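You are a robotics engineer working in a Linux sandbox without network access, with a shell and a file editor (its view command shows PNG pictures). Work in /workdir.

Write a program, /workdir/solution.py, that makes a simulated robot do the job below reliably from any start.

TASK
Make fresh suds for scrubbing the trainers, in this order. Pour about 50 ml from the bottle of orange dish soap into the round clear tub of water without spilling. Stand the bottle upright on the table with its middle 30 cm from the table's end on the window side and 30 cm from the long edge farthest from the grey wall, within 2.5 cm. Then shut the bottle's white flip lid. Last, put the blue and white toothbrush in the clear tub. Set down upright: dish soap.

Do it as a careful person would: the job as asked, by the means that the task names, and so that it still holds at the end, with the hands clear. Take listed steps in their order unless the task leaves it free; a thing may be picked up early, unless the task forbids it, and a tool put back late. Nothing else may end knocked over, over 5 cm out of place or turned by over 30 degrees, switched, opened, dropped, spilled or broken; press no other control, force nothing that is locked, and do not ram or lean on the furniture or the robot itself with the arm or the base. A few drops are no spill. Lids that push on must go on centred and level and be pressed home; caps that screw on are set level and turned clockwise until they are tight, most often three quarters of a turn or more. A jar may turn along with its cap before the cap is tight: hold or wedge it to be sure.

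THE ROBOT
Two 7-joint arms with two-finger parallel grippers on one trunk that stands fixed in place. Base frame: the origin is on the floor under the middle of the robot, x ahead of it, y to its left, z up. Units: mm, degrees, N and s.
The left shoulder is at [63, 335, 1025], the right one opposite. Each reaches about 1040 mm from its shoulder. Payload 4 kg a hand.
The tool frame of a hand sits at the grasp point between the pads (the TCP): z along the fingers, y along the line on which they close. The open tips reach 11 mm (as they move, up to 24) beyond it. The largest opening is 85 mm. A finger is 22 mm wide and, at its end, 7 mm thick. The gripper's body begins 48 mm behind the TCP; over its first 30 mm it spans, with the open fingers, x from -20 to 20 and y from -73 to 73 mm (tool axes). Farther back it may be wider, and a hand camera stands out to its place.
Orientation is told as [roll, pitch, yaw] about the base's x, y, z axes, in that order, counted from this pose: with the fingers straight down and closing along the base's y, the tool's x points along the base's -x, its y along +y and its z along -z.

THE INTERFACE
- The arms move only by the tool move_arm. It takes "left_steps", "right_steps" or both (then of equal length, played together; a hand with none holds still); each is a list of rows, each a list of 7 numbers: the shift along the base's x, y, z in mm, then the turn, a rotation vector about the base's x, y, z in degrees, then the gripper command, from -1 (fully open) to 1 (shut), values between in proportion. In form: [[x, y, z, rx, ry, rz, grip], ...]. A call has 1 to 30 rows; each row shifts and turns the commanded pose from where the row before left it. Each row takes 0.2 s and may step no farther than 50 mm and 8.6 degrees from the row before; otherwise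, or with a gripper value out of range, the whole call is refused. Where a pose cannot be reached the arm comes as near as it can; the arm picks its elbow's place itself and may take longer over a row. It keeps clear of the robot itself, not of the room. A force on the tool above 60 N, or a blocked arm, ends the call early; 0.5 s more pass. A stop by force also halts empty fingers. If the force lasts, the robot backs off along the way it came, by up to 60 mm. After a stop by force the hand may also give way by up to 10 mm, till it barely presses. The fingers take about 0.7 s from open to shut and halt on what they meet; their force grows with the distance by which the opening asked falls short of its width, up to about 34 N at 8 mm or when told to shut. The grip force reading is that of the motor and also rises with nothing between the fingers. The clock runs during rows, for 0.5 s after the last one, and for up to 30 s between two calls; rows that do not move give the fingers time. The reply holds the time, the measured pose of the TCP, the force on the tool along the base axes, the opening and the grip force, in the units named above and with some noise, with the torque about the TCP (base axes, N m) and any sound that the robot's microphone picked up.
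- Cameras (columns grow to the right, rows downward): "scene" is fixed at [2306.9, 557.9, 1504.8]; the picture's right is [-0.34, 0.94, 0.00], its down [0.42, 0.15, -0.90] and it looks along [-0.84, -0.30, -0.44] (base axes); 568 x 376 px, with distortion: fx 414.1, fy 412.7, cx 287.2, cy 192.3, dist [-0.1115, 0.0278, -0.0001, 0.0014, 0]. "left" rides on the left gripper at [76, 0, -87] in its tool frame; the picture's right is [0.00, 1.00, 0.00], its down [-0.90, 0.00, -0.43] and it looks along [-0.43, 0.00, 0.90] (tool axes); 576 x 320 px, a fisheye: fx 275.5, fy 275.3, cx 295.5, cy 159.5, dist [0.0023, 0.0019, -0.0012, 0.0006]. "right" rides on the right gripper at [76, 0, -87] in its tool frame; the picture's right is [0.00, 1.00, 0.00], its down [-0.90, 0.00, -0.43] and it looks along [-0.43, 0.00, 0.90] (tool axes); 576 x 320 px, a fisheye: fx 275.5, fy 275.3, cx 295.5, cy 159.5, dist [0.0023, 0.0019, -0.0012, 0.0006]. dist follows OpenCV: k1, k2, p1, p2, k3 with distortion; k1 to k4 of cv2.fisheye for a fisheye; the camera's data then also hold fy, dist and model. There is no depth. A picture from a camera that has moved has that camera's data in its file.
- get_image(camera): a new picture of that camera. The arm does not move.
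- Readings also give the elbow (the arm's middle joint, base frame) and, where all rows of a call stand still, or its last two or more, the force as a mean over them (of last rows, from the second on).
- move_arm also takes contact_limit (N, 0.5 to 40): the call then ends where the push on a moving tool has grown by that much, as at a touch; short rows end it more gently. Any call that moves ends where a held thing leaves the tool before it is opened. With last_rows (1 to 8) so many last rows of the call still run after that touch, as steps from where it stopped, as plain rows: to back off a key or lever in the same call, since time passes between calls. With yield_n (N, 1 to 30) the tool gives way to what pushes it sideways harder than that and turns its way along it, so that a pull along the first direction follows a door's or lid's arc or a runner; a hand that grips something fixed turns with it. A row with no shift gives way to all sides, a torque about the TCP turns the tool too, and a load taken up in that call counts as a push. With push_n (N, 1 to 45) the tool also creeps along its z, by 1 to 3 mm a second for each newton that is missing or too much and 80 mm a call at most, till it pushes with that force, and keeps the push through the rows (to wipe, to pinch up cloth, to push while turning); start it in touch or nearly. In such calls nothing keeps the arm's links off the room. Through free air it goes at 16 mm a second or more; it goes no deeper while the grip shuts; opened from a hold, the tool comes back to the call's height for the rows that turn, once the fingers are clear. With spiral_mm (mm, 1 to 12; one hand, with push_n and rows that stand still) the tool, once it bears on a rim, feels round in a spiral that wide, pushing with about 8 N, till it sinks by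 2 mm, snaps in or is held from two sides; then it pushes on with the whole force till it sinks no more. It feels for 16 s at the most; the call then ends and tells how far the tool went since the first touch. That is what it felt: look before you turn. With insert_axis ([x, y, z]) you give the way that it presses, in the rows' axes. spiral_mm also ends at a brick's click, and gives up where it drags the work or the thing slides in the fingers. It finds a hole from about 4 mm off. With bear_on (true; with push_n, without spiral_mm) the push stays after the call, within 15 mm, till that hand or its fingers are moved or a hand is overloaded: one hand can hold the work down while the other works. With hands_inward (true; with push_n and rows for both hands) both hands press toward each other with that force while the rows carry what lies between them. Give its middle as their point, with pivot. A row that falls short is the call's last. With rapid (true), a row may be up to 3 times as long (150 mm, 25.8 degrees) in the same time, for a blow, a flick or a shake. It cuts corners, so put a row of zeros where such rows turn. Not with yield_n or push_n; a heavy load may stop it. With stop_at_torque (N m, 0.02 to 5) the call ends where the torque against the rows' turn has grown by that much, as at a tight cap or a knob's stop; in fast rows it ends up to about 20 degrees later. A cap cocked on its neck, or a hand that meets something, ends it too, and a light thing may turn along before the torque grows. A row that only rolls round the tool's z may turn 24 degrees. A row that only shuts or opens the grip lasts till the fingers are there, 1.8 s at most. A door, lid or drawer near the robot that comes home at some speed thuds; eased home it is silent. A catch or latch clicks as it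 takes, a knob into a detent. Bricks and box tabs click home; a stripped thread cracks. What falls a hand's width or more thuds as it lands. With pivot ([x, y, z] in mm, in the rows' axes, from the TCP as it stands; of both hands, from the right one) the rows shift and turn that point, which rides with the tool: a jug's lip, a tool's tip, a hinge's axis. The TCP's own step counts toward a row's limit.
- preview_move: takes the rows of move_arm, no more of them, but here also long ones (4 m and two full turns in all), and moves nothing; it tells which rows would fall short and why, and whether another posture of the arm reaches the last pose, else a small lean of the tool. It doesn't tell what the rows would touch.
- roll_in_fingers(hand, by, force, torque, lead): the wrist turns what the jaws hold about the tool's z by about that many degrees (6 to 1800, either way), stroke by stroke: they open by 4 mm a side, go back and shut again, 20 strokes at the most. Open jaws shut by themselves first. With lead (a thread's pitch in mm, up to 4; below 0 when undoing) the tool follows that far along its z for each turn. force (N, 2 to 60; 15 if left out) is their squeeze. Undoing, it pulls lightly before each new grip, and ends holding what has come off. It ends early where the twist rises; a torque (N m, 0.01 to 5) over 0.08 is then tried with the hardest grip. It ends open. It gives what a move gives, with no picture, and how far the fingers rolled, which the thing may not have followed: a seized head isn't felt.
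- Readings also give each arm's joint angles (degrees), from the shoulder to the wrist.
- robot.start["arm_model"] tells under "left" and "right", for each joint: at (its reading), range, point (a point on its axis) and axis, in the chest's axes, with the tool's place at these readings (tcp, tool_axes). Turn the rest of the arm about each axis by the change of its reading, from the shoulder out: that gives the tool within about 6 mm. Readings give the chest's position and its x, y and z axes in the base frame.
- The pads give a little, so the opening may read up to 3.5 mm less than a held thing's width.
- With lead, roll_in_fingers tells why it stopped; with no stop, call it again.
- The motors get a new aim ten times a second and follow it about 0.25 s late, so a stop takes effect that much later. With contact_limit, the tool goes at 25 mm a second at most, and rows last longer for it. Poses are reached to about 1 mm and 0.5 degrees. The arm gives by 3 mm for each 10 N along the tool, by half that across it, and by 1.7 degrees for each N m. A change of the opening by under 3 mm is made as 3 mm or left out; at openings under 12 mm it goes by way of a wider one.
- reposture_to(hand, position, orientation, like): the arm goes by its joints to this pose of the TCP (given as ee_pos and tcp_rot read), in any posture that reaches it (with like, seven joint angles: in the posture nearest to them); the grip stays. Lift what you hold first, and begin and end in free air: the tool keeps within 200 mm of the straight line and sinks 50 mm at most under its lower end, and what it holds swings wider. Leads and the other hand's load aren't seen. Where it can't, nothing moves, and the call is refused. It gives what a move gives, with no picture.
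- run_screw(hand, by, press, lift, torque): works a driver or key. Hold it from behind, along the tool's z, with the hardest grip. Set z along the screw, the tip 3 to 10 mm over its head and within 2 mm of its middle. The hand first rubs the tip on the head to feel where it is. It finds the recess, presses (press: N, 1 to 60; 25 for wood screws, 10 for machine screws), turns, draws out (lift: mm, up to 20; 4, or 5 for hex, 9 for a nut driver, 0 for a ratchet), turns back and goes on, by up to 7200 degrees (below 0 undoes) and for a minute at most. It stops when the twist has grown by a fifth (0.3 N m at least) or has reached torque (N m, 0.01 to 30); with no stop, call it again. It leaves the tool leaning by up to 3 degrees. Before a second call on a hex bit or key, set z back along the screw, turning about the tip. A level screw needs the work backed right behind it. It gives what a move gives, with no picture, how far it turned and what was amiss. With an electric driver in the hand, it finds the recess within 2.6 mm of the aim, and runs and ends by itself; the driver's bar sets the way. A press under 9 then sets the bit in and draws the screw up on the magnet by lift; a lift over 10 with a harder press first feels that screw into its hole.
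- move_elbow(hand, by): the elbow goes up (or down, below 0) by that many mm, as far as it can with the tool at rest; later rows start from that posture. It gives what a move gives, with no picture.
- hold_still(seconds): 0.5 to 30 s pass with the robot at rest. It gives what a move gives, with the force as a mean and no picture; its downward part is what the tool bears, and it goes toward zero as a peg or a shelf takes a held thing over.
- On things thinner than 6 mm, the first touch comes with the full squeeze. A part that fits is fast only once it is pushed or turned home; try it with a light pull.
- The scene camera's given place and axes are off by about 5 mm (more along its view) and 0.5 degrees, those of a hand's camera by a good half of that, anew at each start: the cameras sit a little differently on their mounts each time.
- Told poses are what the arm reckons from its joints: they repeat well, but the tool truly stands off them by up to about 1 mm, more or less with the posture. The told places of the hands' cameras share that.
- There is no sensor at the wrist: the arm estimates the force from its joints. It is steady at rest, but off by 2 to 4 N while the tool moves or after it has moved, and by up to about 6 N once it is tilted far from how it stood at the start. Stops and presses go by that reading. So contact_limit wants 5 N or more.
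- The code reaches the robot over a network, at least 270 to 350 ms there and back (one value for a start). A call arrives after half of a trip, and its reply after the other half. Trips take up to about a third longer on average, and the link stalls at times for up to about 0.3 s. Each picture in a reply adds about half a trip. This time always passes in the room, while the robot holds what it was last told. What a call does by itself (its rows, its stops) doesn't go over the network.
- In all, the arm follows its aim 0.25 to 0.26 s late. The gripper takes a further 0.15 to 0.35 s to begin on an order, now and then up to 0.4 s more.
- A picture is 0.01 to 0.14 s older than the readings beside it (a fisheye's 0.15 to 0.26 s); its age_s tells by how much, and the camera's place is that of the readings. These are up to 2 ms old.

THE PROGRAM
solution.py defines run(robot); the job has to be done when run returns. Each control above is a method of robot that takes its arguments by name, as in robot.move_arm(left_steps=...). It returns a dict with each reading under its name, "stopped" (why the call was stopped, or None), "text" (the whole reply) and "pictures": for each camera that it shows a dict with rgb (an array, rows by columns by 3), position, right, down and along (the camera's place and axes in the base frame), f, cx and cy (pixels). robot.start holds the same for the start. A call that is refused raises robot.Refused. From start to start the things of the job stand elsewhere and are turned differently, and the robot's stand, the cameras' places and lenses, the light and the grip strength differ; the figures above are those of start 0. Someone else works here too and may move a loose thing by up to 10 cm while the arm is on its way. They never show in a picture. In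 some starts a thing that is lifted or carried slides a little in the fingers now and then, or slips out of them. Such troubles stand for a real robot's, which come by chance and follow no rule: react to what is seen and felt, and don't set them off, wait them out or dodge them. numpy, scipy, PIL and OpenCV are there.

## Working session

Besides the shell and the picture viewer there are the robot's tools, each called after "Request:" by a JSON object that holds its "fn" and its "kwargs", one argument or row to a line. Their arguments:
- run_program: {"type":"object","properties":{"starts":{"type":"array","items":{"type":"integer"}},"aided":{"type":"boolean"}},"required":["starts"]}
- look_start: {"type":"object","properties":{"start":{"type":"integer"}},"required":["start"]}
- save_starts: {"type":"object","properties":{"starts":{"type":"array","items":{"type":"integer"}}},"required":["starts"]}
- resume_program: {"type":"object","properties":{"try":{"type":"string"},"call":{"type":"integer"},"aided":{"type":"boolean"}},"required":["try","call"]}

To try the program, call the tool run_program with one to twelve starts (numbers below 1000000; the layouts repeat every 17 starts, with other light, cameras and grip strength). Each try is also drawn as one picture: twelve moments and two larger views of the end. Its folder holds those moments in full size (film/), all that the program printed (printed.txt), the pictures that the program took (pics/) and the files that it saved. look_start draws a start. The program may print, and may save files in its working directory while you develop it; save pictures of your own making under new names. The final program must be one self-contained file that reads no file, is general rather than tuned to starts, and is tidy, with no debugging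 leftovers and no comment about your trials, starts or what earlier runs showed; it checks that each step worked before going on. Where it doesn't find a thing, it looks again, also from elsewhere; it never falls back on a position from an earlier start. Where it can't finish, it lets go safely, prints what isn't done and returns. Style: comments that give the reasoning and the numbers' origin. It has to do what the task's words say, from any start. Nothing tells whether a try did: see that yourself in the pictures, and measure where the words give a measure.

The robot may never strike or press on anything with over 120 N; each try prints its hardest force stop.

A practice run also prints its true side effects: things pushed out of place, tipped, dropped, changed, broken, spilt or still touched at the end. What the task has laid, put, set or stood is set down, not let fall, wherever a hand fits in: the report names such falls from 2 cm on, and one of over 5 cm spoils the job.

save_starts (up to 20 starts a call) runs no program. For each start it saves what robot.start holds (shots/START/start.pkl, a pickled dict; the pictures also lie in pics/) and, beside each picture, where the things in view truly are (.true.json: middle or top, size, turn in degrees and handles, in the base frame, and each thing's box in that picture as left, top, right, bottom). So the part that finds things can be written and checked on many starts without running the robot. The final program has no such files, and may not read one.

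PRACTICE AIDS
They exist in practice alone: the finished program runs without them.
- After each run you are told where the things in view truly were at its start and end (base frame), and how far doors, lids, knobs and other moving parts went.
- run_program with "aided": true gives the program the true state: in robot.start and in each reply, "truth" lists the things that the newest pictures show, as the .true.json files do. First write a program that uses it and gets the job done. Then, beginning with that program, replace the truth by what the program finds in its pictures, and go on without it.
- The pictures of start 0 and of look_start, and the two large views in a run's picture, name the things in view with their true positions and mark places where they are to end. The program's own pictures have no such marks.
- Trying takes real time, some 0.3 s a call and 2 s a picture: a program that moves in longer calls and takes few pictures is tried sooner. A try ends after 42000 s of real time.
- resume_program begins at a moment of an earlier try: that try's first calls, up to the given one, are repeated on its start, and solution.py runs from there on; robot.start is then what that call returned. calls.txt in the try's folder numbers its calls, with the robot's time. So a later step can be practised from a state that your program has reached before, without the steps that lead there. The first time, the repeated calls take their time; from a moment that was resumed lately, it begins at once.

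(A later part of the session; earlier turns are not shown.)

View /workdir/dev/big_scene.png

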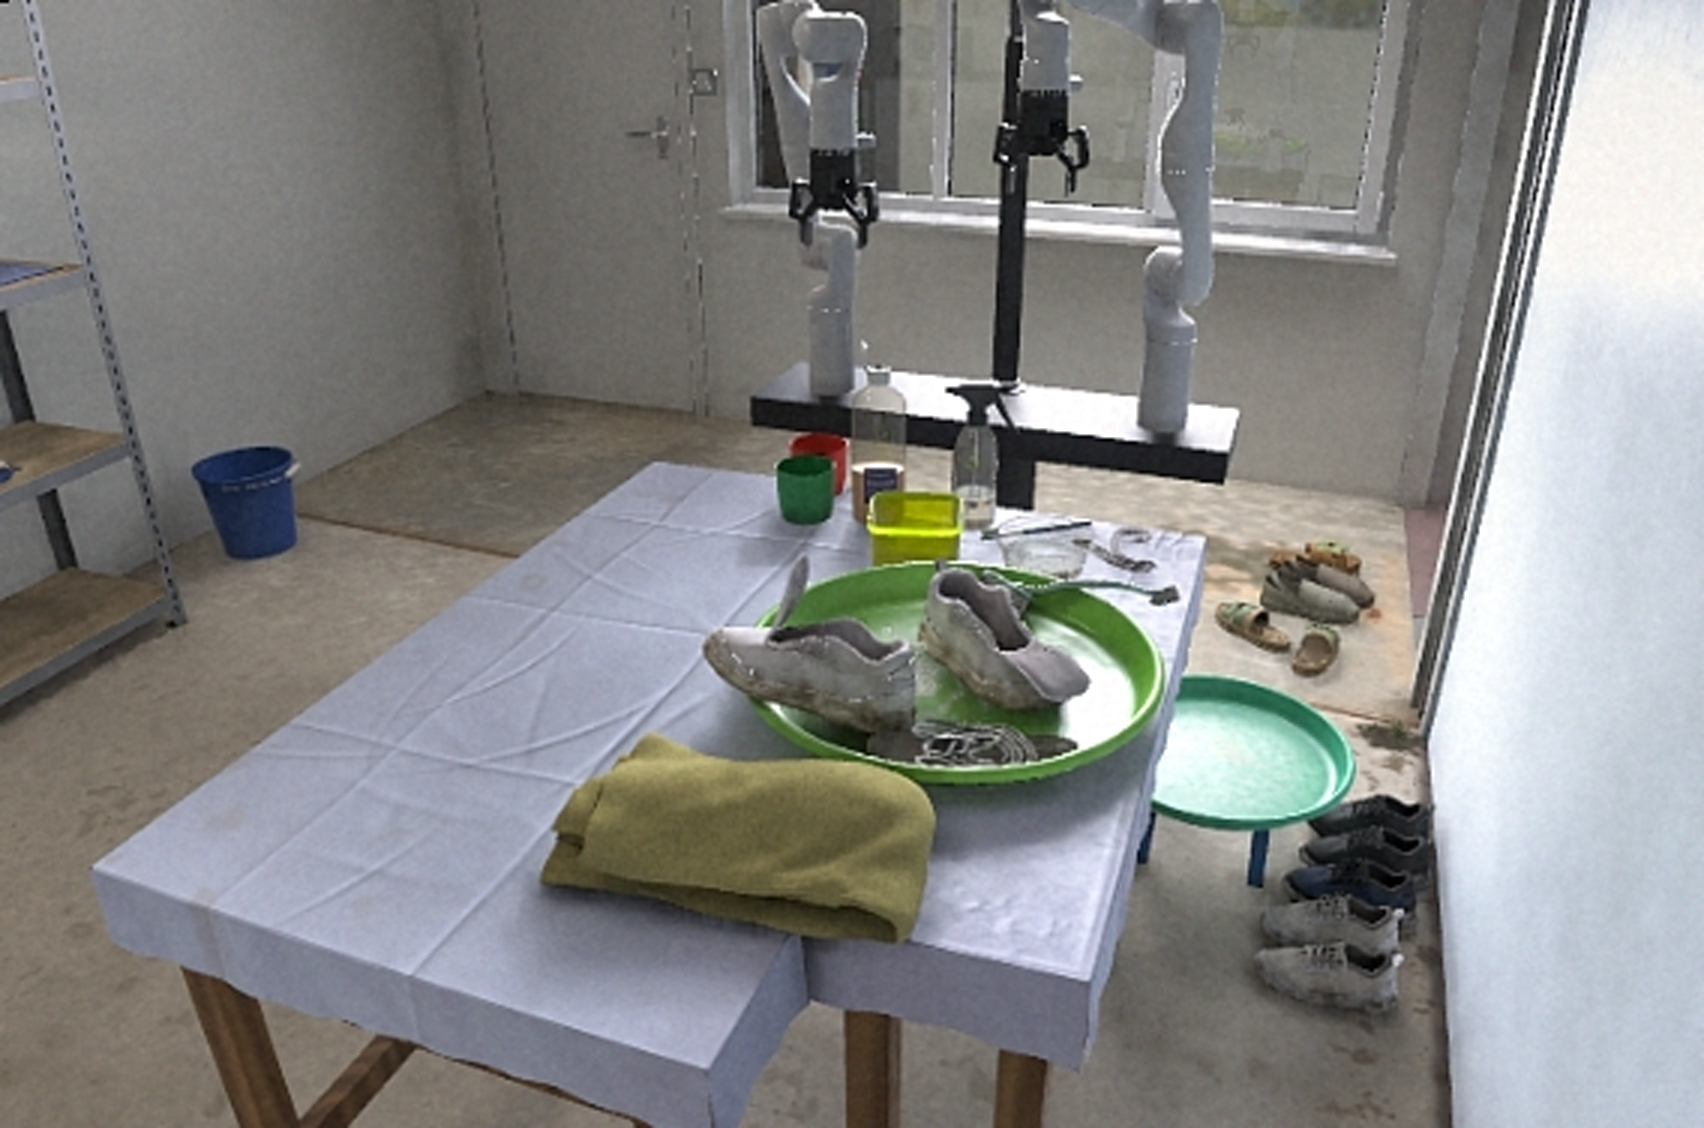

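View /workdir/dev/big_left.png

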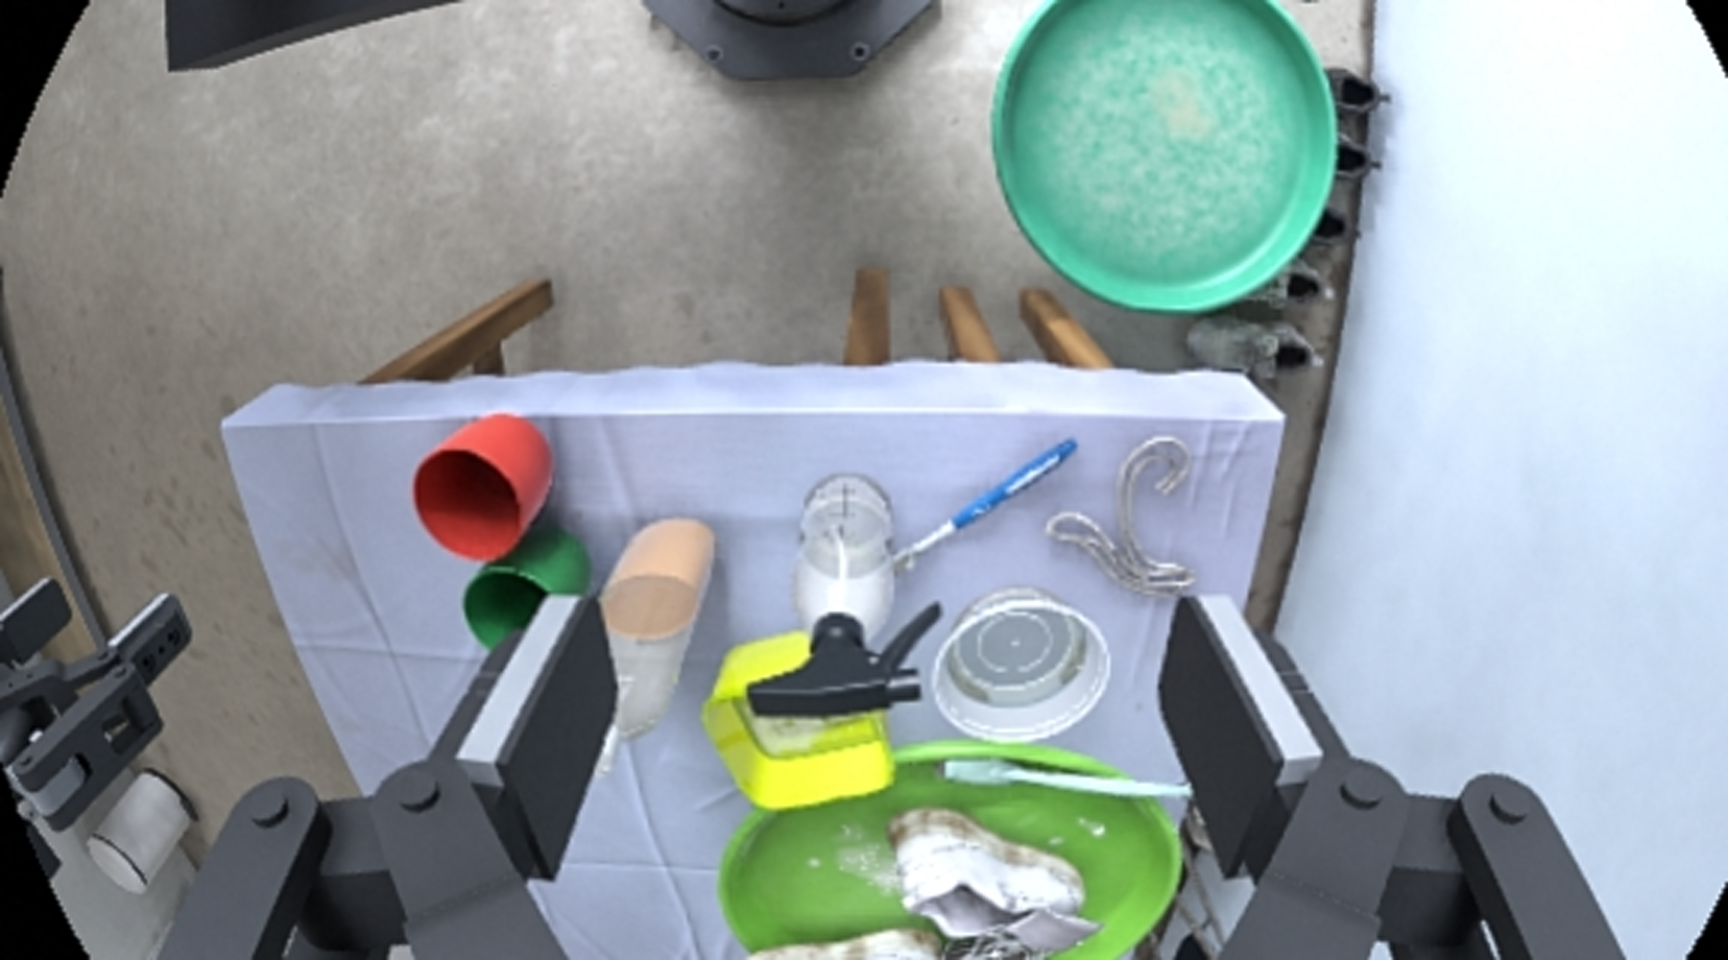

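```bash
cd /workdir; python3 -c "
import cv2,numpy as np
ids=[0,1,2,3,4,5,6,8,9,10,11,12,13,14,15,16]
for c in ['scene','left','right']:
    ims=[]
    for i in ids:
        im=cv2.imread(f'shots/{i}/pics/000_{c}.png').copy()
        cv2.putText(im,str(i),(5,25),0,0.9,(0,0,255),2)
        ims.append(im)
    rows=[np.hstack(ims[k:k+4]) for k in range(0,16,4)]
    cv2.imwrite(f'dev/all_{c}.jpg',np.vstack(rows))
"
```

```text
(no output)
```

View /workdir/dev/all_left.jpg

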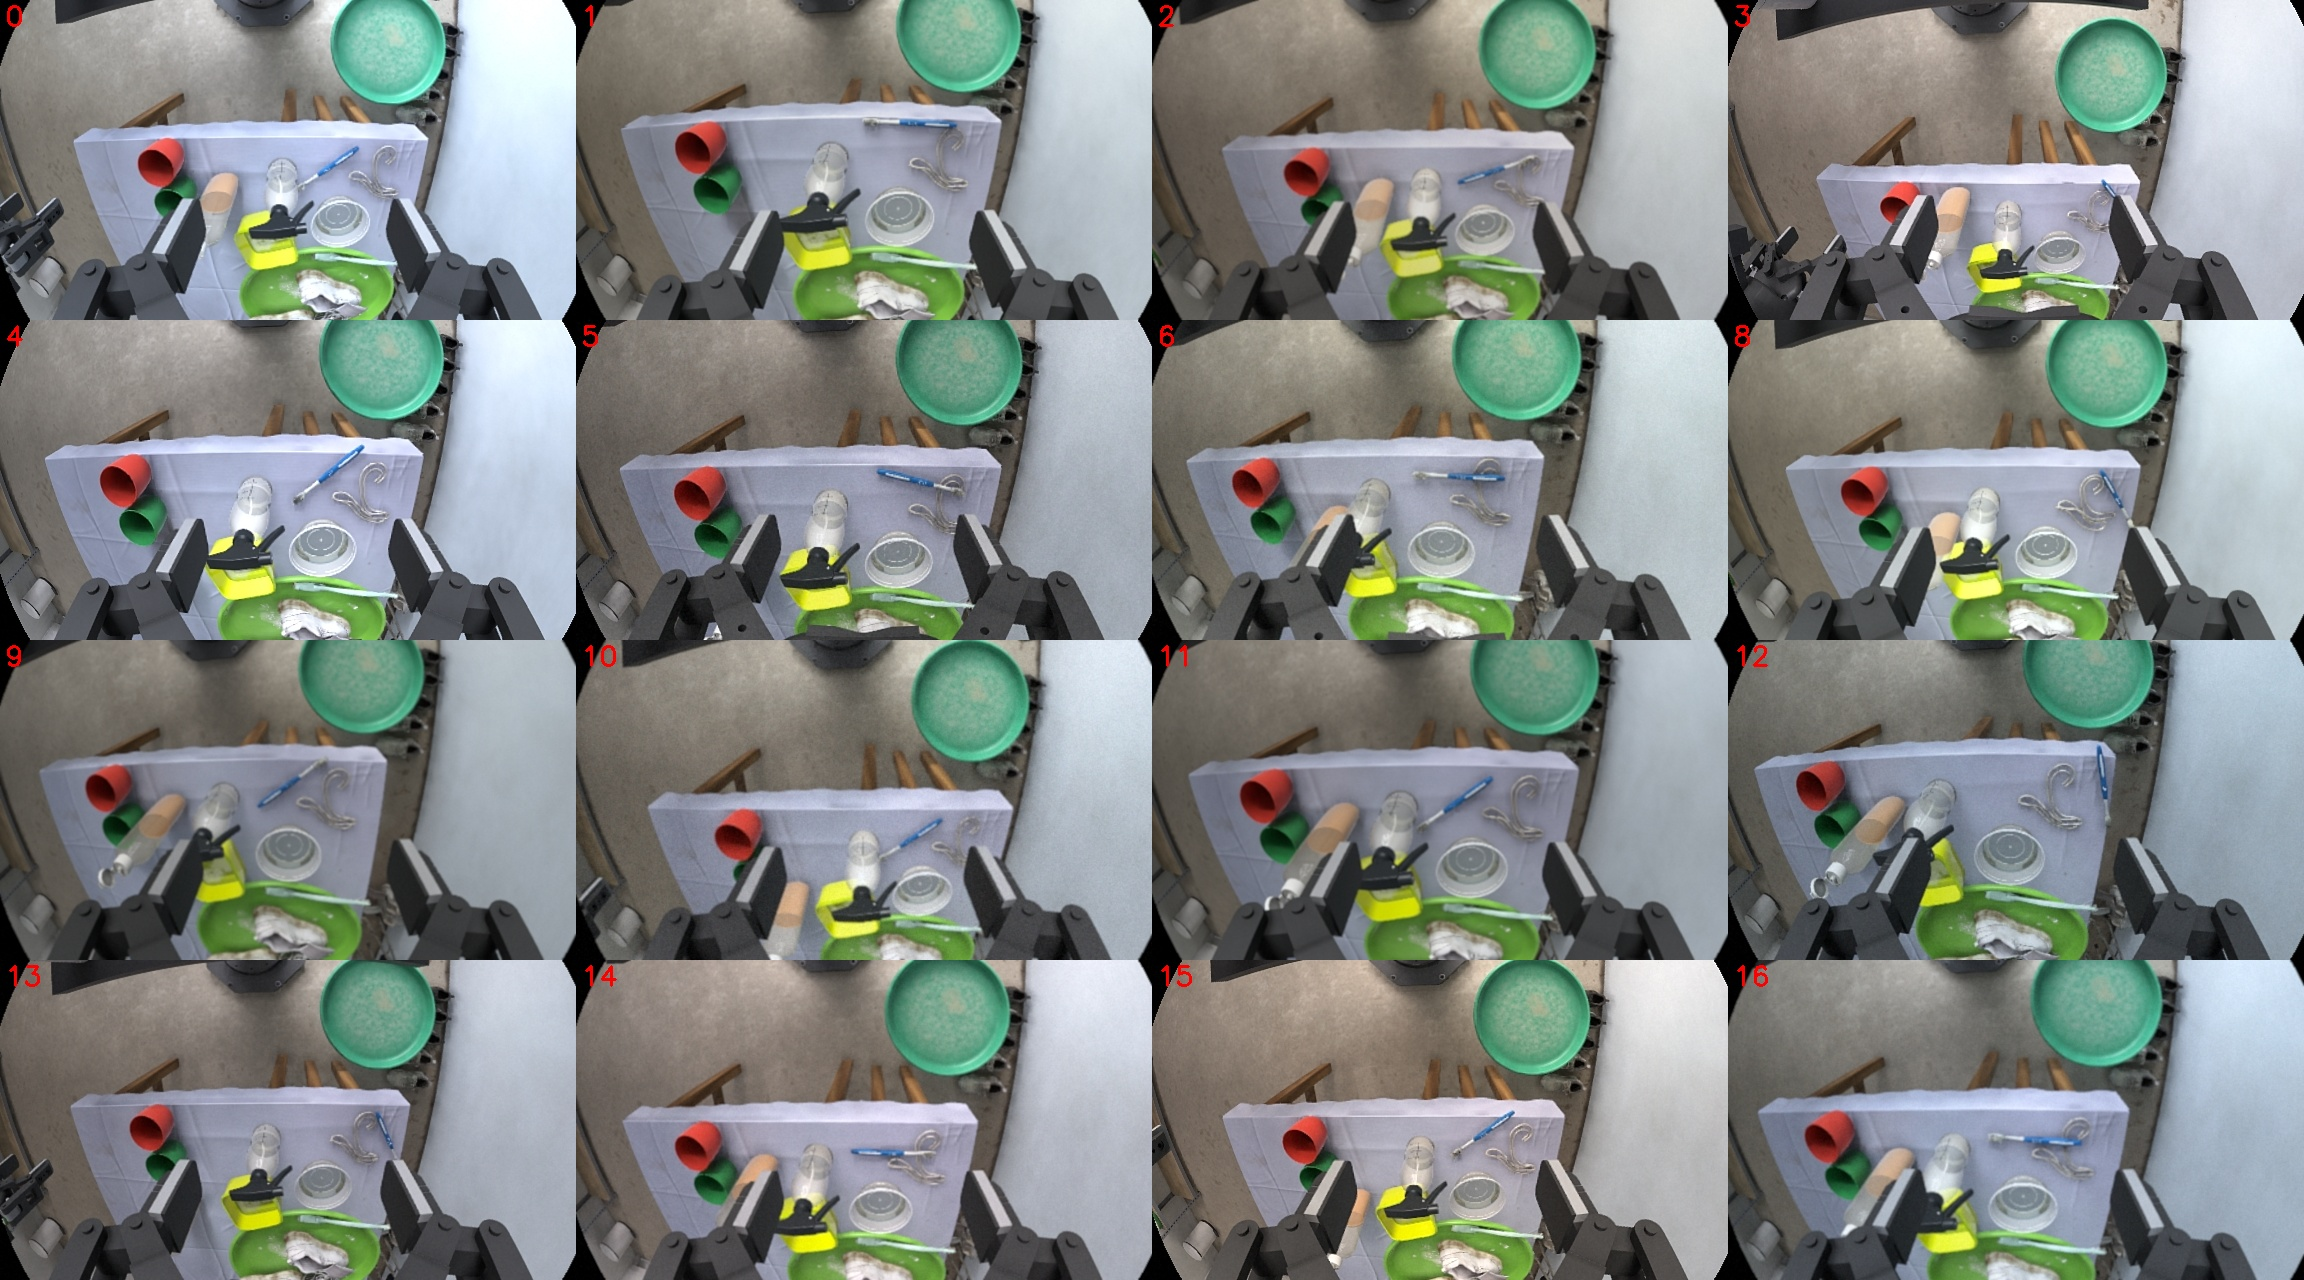

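View /workdir/dev/all_scene.jpg

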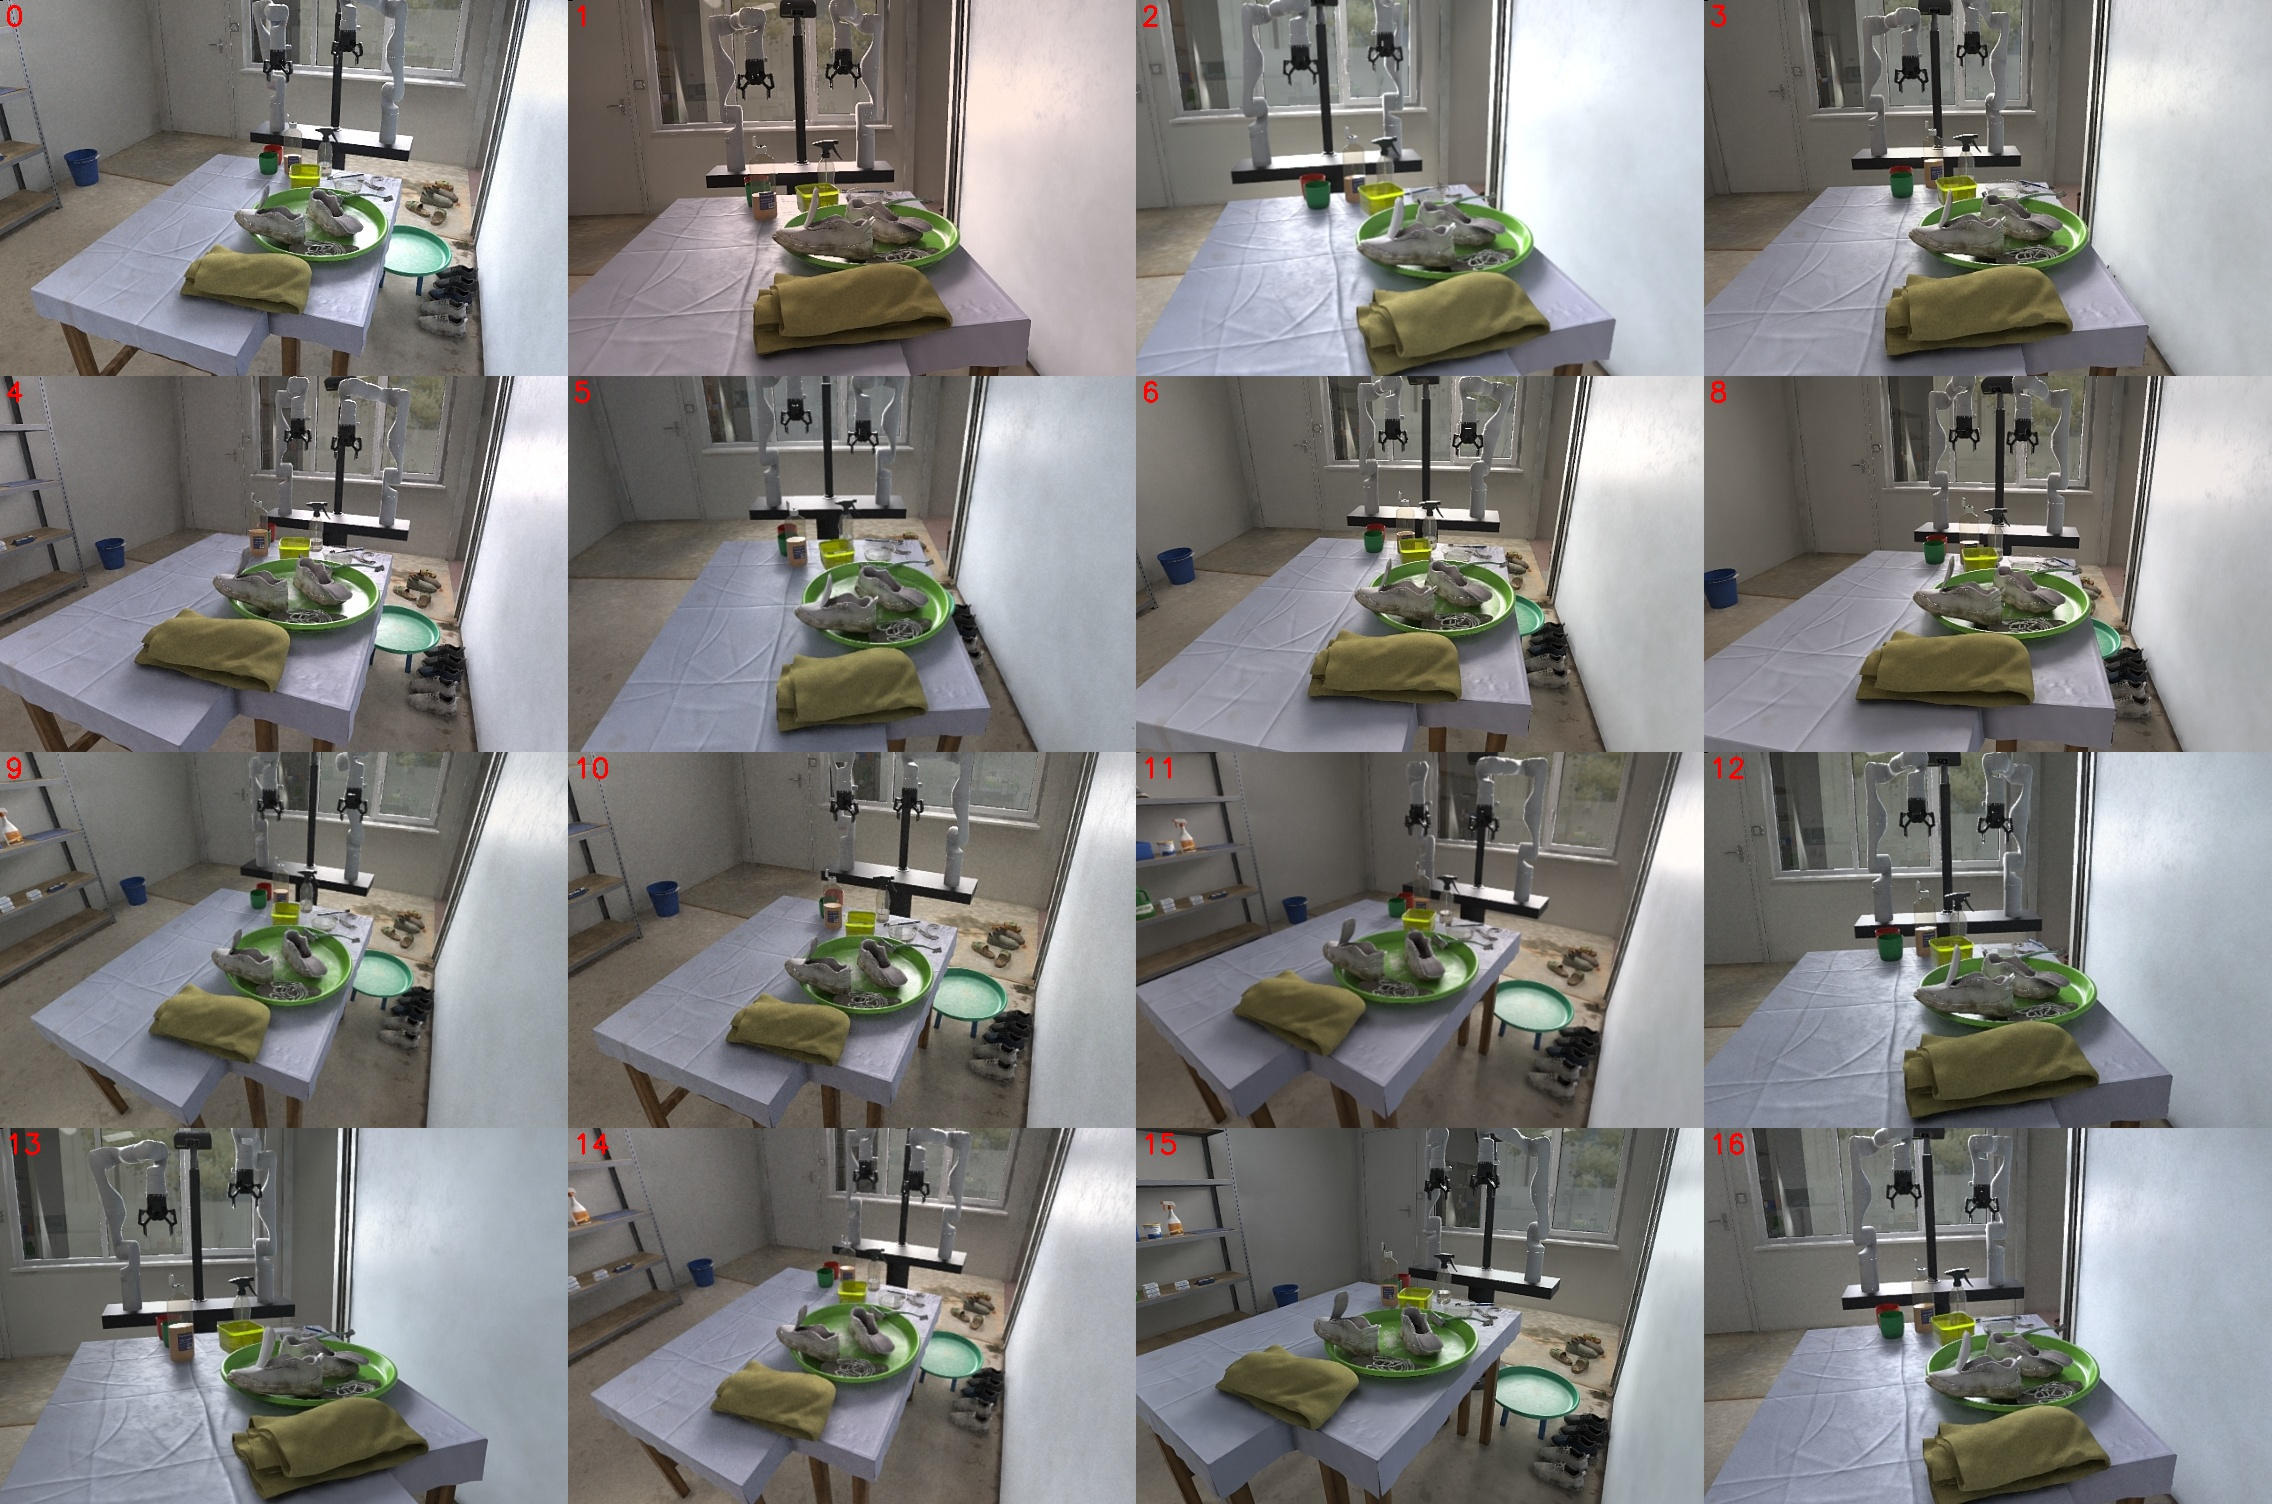

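```bash
cd /workdir
cat > dev/lib.py <<'E'
import math, pickle, time
import numpy as np, cv2
from scipy.spatial.transform import Rotation as Rot
R0=np.diag([-1.,1.,-1.])
UP=np.array([0,0,1.])
def unit(v):
    v=np.asarray(v,float); return v/np.linalg.norm(v)
def turn(axis,deg): return Rot.from_rotvec(unit(axis)*math.radians(deg)).as_matrix()
def from_rpy(r): return Rot.from_euler('xyz',r,degrees=True).as_matrix()@R0
def to_rpy(R):
    import warnings
    with warnings.catch_warnings():
        warnings.simplefilter('ignore')
        return Rot.from_matrix(R@R0).as_euler('xyz',degrees=True).tolist()
def hdir(h): return np.array([math.cos(math.radians(h)),math.sin(math.radians(h)),0.])
def aim(heading,dip,cam_up=True):
    z=hdir(heading)*math.cos(math.radians(dip))-UP*math.sin(math.radians(dip))
    x=hdir(heading)*math.sin(math.radians(dip))+UP*math.cos(math.radians(dip))
    if not cam_up: x=-x
    return np.column_stack([x,np.cross(z,x),z])
def project(pic,P):
    P=np.asarray(P,float); d=P-np.asarray(pic['position'])
    x,y,z=d@np.asarray(pic['right']),d@np.asarray(pic['down']),d@np.asarray(pic['along'])
    k=pic['dist']
    if pic['model']=='fisheye':
        r=np.hypot(x,y)+1e-9; t=np.arctan2(r,z); t2=t*t
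        s=t*(1+t2*(k[0]+t2*(k[1]+t2*(k[2]+t2*k[3]))))/r
        a,b=x*s,y*s
    else:
        x,y=x/z,y/z; r2=x*x+y*y; s=1+r2*(k[0]+r2*(k[1]+r2*k[4]))
        a=x*s+2*k[2]*x*y+k[3]*(r2+2*x*x); b=y*s+k[2]*(r2+2*y*y)+2*k[3]*x*y
    return np.stack([pic['cx']+pic['f']*a,pic['cy']+pic['fy']*b],-1)
def rays(pic,uv):
    uv=np.asarray(uv,float); a=(uv[...,0]-pic['cx'])/pic['f']; b=(uv[...,1]-pic['cy'])/pic['fy']; k=pic['dist']
    if pic['model']=='fisheye':
        r=np.hypot(a,b)+1e-9; t=r.copy()
        for _ in range(5):
            t2=t*t; t=r/(1+t2*(k[0]+t2*(k[1]+t2*(k[2]+t2*k[3]))))
        x,y,z=a/r*np.sin(t),b/r*np.sin(t),np.cos(t)
    else:
        x,y=a.copy(),b.copy()
        for _ in range(8):
            r2=x*x+y*y; s=1+r2*(k[0]+r2*(k[1]+r2*k[4]))
            x,y=(a-2*k[2]*x*y-k[3]*(r2+2*x*x))/s,(b-k[2]*(r2+2*y*y)-2*k[3]*x*y)/s
        z=np.ones_like(x)
    d=x[...,None]*np.asarray(pic['right'])+y[...,None]*np.asarray(pic['down'])+z[...,None]*np.asarray(pic['along'])
    return d/np.linalg.norm(d,axis=-1,keepdims=True)
def on_plane(pic,uv,z):
    d=rays(pic,uv); o=np.asarray(pic['position']); return o+d*((z-o[2])/d[...,2])[...,None]
def rodr(a,t):
    c,s=math.cos(t),math.sin(t); x,y,z=a; C=1-c
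    return np.array([[c+x*x*C,x*y*C-z*s,x*z*C+y*s],[y*x*C+z*s,c+y*y*C,y*z*C-x*s],[z*x*C-y*s,z*y*C+x*s,c+z*z*C]])
class Kin:
    def __init__(s,start,hand):
        m=start['arm_model'][hand]; c=np.array(start['chest position'])
        s.at=np.array(m['at']); s.lim=np.array(m['range']); s.pt=np.array(m['point'])+c
        s.ax=np.array([unit(a) for a in m['axis']]); s.tcp=np.array(m['tcp'])+c
        s.R=Rot.from_matrix(np.array(m['tool_axes']).T).as_matrix()
    def fk(s,q):
        R=np.eye(3); t=np.zeros(3); P=[];A=[]
        for i in range(7):
            P.append(R@s.pt[i]+t); A.append(R@s.ax[i])
            Ri=rodr(s.ax[i],math.radians(q[i]-s.at[i]))
            t=t+R@(s.pt[i]-Ri@s.pt[i]); R=R@Ri
        return R@s.tcp+t,R@s.R,np.array(P),np.array(A)
    def ik(s,p,R,q0,n=60,margin=3):
        q=np.array(q0,float)
        for _ in range(n):
            pp,RR,P,A=s.fk(q)
            e=np.r_[p-pp,300*Rot.from_matrix(R@RR.T).as_rotvec()]
            if np.linalg.norm(e)<0.3: return q,True
            J=np.vstack([np.cross(A,pp-P).T,300*A.T])
            dq=np.degrees(J.T@np.linalg.solve(J@J.T+100*np.eye(6),e))
            dq*=min(1,15/np.abs(dq).max())
            q=np.clip(q+dq,s.lim[:,0]+margin,s.lim[:,1]-margin)
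        return q,False
class Rig:
    def __init__(s,robot):
        s.r=robot; s.last=robot.start; s.grip={h:(-1. if robot.start[h+'_width']>80 else 1.) for h in('left','right')}; s.log=[]
    def pose(s,h): return np.array(s.last[h+'_ee_pos']),from_rpy(s.last[h+'_tcp_rot'])
    def take(s,r):
        if 'left_ee_pos' in r: s.last=r
        return r
    def show(s,h,tag=''):
        r=s.last; p,R=s.pose(h)
        print(f"{tag} t={r['time']:.1f} {h} p={p} z={R[:,2].round(3)} F={r[h+'_force']} M={r[h+'_moment']} w={r[h+'_width']} g={r[h+'_gripper_force']} q={r[h+'_joint angles']} stop={r['stopped']}")
    def rows(s,h,rows,**k):
        for i in range(0,len(rows),30):
            r=s.take(s.r.move_arm(**{h+'_steps':[[float(v) for v in x] for x in rows[i:i+30]]},**k))
            if r['stopped']: print('STOP',r['stopped']); break
        return r
    def go(s,h,p=None,R=None,step=30,ang=6,grip=None,**k):
        p0,Rc=s.pose(h); p=p0 if p is None else np.asarray(p,float); R=Rc if R is None else R
        if grip is not None: s.grip[h]=grip
        rv=Rot.from_matrix(R@Rc.T).as_rotvec(degrees=True); d=p-p0
        n=max(1,math.ceil(max(np.linalg.norm(d)/step,np.linalg.norm(rv)/ang)))
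        return s.rows(h,[[*(d/n),*(rv/n),s.grip[h]]]*n,**k)
    def jaw(s,h,g):
        s.grip[h]=g; return s.rows(h,[[0,0,0,0,0,0,g]])
    def post(s,h,p,R,like=None):
        k={} if like is None else {'like':[float(v) for v in like]}
        return s.take(s.r.reposture_to(hand=h,position=[float(v) for v in p],orientation=to_rpy(R),**k))
    def pic(s,c,tag=None):
        r=s.r.get_image(camera=c); p=r['pictures'][c]
        s.log.append(dict(tag=tag,cam=c,pic=p,truth=r.get('truth'),state={k:v for k,v in s.last.items() if k not in('pictures','text','arm_model')}))
        return p
    def save(s,name='log.pkl'): pickle.dump(s.log,open(name,'wb'))
def truth(r,name):
    t=r['truth']; t=t['things'] if isinstance(t,dict) else t
    for x in t:
        if x['name']==name: return x
E
cat > dev/e1.py <<'E'
def run(robot):
    g=Rig(robot)
    try:
        print(robot.start['truth'])
        b=np.array(truth(robot.start,'dish soap bottle')['centre'])
        R=aim(60,30)
        r=g.post('right',b+[0,0,200]-R[:,2]*200,R); print(r['text']); g.show('right')
        g.pic('right','a')
        for hd,dip,dist,dz in [(60,10,150,60),(18,10,150,80),(18,0,100,100),(60,0,100,100),(80,0,120,100),(70,0,100,60),(60,45,60,130),(20,50,40,150)]:
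            R=aim(hd,dip)
            r=g.go('right',b+[0,0,dz]-R[:,2]*dist,R); g.show('right',str((hd,dip)))
            g.pic('right',str((hd,dip)))
        print(r['text'], r.keys(), r['pictures'].keys())
        for k in range(3):
            r=g.take(robot.hold_still(seconds=1.0)); g.show('right','still')
        print(r['text'])
    finally:
        g.save()
E
cat dev/lib.py dev/e1.py > solution.py
```

```text
(no output)
```

Request:
{"fn": "run_program", "kwargs": {
  "starts": [1],
  "aided": true
}}

```text
start 1: the program ran to its end; ended at 35 s after 21 calls; force stops 0; side effects: none; picture: runs/002_start1/film.png
truly, at the start (base frame, mm): dish soap bottle middle [796.0, -109.0, 843.0], turned -72.0 degrees; clear water tub middle [703.0, 249.0, 748.0], turned 180.0 degrees; shoe washing table top [997.0, -15.0, 720.0], turned 180.0 degrees; dish soap flip lid middle [803.0, -130.0, 987.0], turned to 88.0 degrees (shut 0.0, open 150.0); blue toothbrush middle [504.0, 265.0, 728.0], turned -92.0 degrees; water sprayer trigger middle [569.0, 148.0, 908.0], turned to -0.0 degrees (shut 0.0, open 24.0); clear water sprayer middle [576.0, 108.0, 837.0], turned -80.0 degrees; red brush pot middle [532.0, -168.0, 763.0], turned 180.0 degrees; green brush pot middle [632.0, -150.0, 763.0], turned 180.0 degrees
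truly, at the end (base frame, mm): dish soap bottle middle [796.0, -109.0, 843.0], turned -72.0 degrees; clear water tub middle [703.0, 249.0, 748.0], turned 180.0 degrees; shoe washing table top [997.0, -15.0, 720.0], turned 180.0 degrees; dish soap flip lid middle [803.0, -130.0, 987.0], turned to 88.0 degrees (shut 0.0, open 150.0); blue toothbrush middle [504.0, 265.0, 728.0], turned -92.0 degrees; water sprayer trigger middle [569.0, 148.0, 908.0], turned to -0.0 degrees (shut 0.0, open 24.0); green brush pot middle [632.0, -150.0, 763.0], turned 180.0 degrees; yellow soap tub middle [751.0, 69.0, 764.0], turned -163.0 degrees; clear water sprayer middle [576.0, 108.0, 837.0], turned -80.0 degrees; red brush pot middle [532.0, -168.0, 763.0], turned 180.0 degrees
truly, parts that move: dish soap flip lid turns from 0 (shut) to 150 (open) degrees: 88 at the start, 88 to 88 on the way, 88 at the end; water sprayer trigger turns from 0 (shut) to 24 (open) degrees: -0 at the start, -0 to -0 on the way, -0 at the end
.1 g=0.1 q=[44.3, 44.9, 58.1, 75.1, -65.4, 47.4, 45.5] stop=None
time: 28.5
left_ee_pos: [417.9, 192.3, 1152.3]
left_tcp_rot: [0.0, 0.0, -0.1]
left_force: [0.0, -0.1, -0.1]
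left_moment: [0.16, -0.01, -0.11]
left_width: 85.1
left_gripper_force: 0.1
left_joint angles: [-5.3, 12.2, -34.3, 75.4, 6.8, 94.4, 152.2]
left_elbow: [144.0, 344.0, 1437.1]
right_ee_pos: [772.6, -117.8, 1023.2]
right_tcp_rot: [0.4, 40.4, -159.6]
right_force: [-0.1, 1.7, 0.8]
right_moment: [-0.08, 0.05, -0.08]
right_width: 85.1
right_gripper_force: 0.1
right_joint angles: [44.3, 44.9, 58.1, 75.1, -65.4, 47.4, 45.5]
right_elbow: [281.0, -126.0, 1318.9]
right joints allow a turn about the tool's z of: [220.0, -210.0]
chest position: [0.1, 0.2, 1024.7]
chest axes: [[1.0, 0.0, 0.0], [0.0, 1.0, 0.0], [0.0, 0.0, 1.0]] dict_keys(['stopped', 'text', 'time', 'left_ee_pos', 'left_tcp_rot', 'left_force', 'left_moment', 'left_width', 'left_gripper_force', 'left_joint angles', 'left_elbow', 'right_ee_pos', 'right_tcp_rot', 'right_force', 'right_moment', 'right_width', 'right_gripper_force', 'right_joint angles', 'right_elbow', "right joints allow a turn about the tool's z of", 'chest position', 'chest axes', 'truth', 'pictures']) dict_keys([])
still t=31.1 right p=[ 772.6 -117.9 1023.7] z=[ 0.61   0.219 -0.762] F=[-0.7, 1.8, 1.1] M=[-0.1, -0.02, -0.15] w=85.1 g=0.1 q=[44.3, 44.9, 58.1, 75.1, -65.4, 47.4, 45.6] stop=None
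still t=33.0 right p=[ 772.6 -117.9 1023.7] z=[ 0.61   0.219 -0.762] F=[-0.7, 1.8, 1.1] M=[-0.09, -0.01, -0.13] w=85.1 g=0.0 q=[44.3, 44.9, 58.1, 75.1, -65.4, 47.4, 45.6] stop=None
still t=34.9 right p=[ 772.6 -117.9 1023.7] z=[ 0.61   0.219 -0.762] F=[-0.7, 1.8, 1.2] M=[-0.1, -0.04, -0.13] w=85.1 g=0.1 q=[44.3, 44.9, 58.1, 75.1, -65.4, 47.4, 45.6] stop=None
time: 34.9
left_ee_pos: [417.9, 192.2, 1152.3]
left_tcp_rot: [0.0, 0.0, -0.1]
left_force: [-0.1, -0.2, -0.1]
left_mean force: [-0.05, -0.16, -0.11]
left_moment: [0.17, -0.01, -0.11]
left_width: 85.1
left_gripper_force: 0.2
left_joint angles: [-5.3, 12.1, -34.3, 75.5, 6.8, 94.4, 152.2]
left_elbow: [144.0, 344.0, 1437.1]
right_ee_pos: [772.6, -117.9, 1023.7]
right_tcp_rot: [0.4, 40.4, -159.6]
right_force: [-0.7, 1.8, 1.2]
right_mean force: [-0.75, 1.82, 1.12]
right_moment: [-0.1, -0.04, -0.13]
right_width: 85.1
right_gripper_force: 0.1
right_joint angles: [44.3, 44.9, 58.1, 75.1, -65.4, 47.4, 45.6]
right_elbow: [281.0, -126.0, 1318.9]
chest position: [0.1, 0.2, 1024.7]
chest axes: [[1.0, 0.0, 0.0], [0.0, 1.0, 0.0], [0.0, 0.0, 1.0]]
```

```bash
cd /workdir; ls runs/002_start1 runs/002_start1/pics; cut -c1-260 runs/002_start1/printed.txt | grep -E "^\(|^ t=" ; cat runs/002_start1/calls.txt | cut -c1-150 | head -8
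cat > dev/mont.py <<'E'
import pickle,sys,cv2,numpy as np
def mont(ims,out,cols=3,scale=1.0,tags=None):
    o=[]
    for i,im in enumerate(ims):
        im=cv2.resize(np.ascontiguousarray(im[...,::-1]),None,fx=scale,fy=scale,interpolation=cv2.INTER_CUBIC)
        if tags: cv2.putText(im,str(tags[i]),(5,18),0,0.55,(0,0,255),2)
        o.append(im)
    H=max(i.shape[0] for i in o); W=max(i.shape[1] for i in o)
    o=[cv2.copyMakeBorder(i,0,H-i.shape[0],0,W-i.shape[1],cv2.BORDER_CONSTANT) for i in o]
    while len(o)%cols: o.append(np.zeros_like(o[0]))
    cv2.imwrite(out,np.vstack([np.hstack(o[k:k+cols]) for k in range(0,len(o),cols)]))
if __name__=='__main__':
    L=pickle.load(open(sys.argv[1]+'/log.pkl','rb'))
    sel=eval(sys.argv[2]) if len(sys.argv)>2 and sys.argv[2]!='all' else range(len(L))
    mont([L[i]['pic']['rgb'] for i in sel],'dev/m.jpg',int(sys.argv[3]) if len(sys.argv)>3 else 3,float(sys.argv[4]) if len(sys.argv)>4 else 1,[f"{i} {L[i]['tag']}" for i in sel])
E
python3 dev/mont.py runs/002_start1
```

```text
runs/002_start1:
calls.txt
film
film.png
log.pkl
pics
printed.txt
solution.py

runs/002_start1/pics:
000_left.json
000_left.png
000_right.json
000_right.png
000_scene.json
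000_scene.png
002_right.json
002_right.png
005_right.json
005_right.png
007_right.json
007_right.png
010_right.json
010_right.png
013_right.json
013_right.png
015_right.json
015_right.png
017_right.json
017_right.png
020_right.json
020_right.png
023_right.json
023_right.png
 t=3.8 right p=[ 709.7 -259.5 1143.4] z=[ 0.432  0.749 -0.503] F=[-0.5, 1.7, 2.0] M=[-0.27, 0.12, -0.02] w=85.1 g=0.1 q=[-30.9, 36.5, -25.6, 69.1, -46.9, 63.6, 89.2] stop=None
(60, 10) t=7.1 right p=[ 722.4 -236.3  928.8] z=[ 0.491  0.854 -0.168] F=[0.2, 3.0, 3.0] M=[-0.18, 0.27, -0.05] w=85.1 g=0.0 q=[-40.7, 67.9, -41.0, 85.6, -66.8, 47.1, 140.1] stop=None
(18, 10) t=12.0 right p=[ 654.8 -154.8  947.7] z=[ 0.934  0.311 -0.175] F=[-0.9, 2.9, 2.4] M=[-0.19, 0.25, -0.2] w=85.1 g=0.0 q=[18.9, 46.2, 6.1, 131.8, -175.5, 78.0, 175.3] stop=None
(18, 0) t=14.5 right p=[ 666.9 -153.5  947.8] z=[ 0.94   0.313 -0.137] F=[-2.2, 4.4, 2.9] M=[-0.18, 0.32, -0.53] w=85.1 g=0.0 q=[18.7, 48.4, 6.3, 129.7, -175.5, 80.4, 174.9] stop=None
(60, 0) t=17.6 right p=[ 746.2 -195.2  942.7] z=[0.494 0.869 0.002] F=[-0.3, 1.6, 3.1] M=[-0.16, 0.28, 0.03] w=85.1 g=0.0 q=[-3.2, 65.6, 19.6, 83.3, -114.9, 94.7, 143.8] stop=None
(80, 0) t=20.0 right p=[ 775.  -227.8  943. ] z=[0.175 0.984 0.003] F=[1.0, 0.3, 2.9] M=[-0.16, 0.07, 0.31] w=85.1 g=0.0 q=[-11.8, 81.1, 19.1, 38.5, -104.6, 103.4, 118.2] stop=None
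(70, 0) t=22.1 right p=[ 761.6 -202.2  903.1] z=[ 0.345  0.938 -0.   ] F=[0.1, 2.1, 3.1] M=[-0.19, 0.18, 0.09] w=85.1 g=0.0 q=[-8.4, 75.1, 15.3, 63.7, -105.6, 95.7, 136.3] stop=None
(60, 45) t=25.3 right p=[ 774.2 -145.6 1015.2] z=[ 0.352  0.609 -0.711] F=[0.0, 1.5, 1.1] M=[-0.26, 0.04, 0.1] w=85.1 g=0.0 q=[16.5, 49.2, 39.5, 60.4, -75.0, 73.8, 88.8] stop=None
(20, 50) t=28.5 right p=[ 772.6 -117.8 1023.2] z=[ 0.61   0.219 -0.762] F=[-0.1, 1.7, 0.8] M=[-0.08, 0.05, -0.08] w=85.1 g=0.1 q=[44.3, 44.9, 58.1, 75.1, -65.4, 47.4, 45.5] stop=None
1 3.8 s reposture_to
2 4.3 s get_image
3 7.1 s move_arm
4 7.6 s get_image
5 12.0 s move_arm
6 12.4 s get_image
7 14.5 s move_arm
8 14.8 s get_image
```

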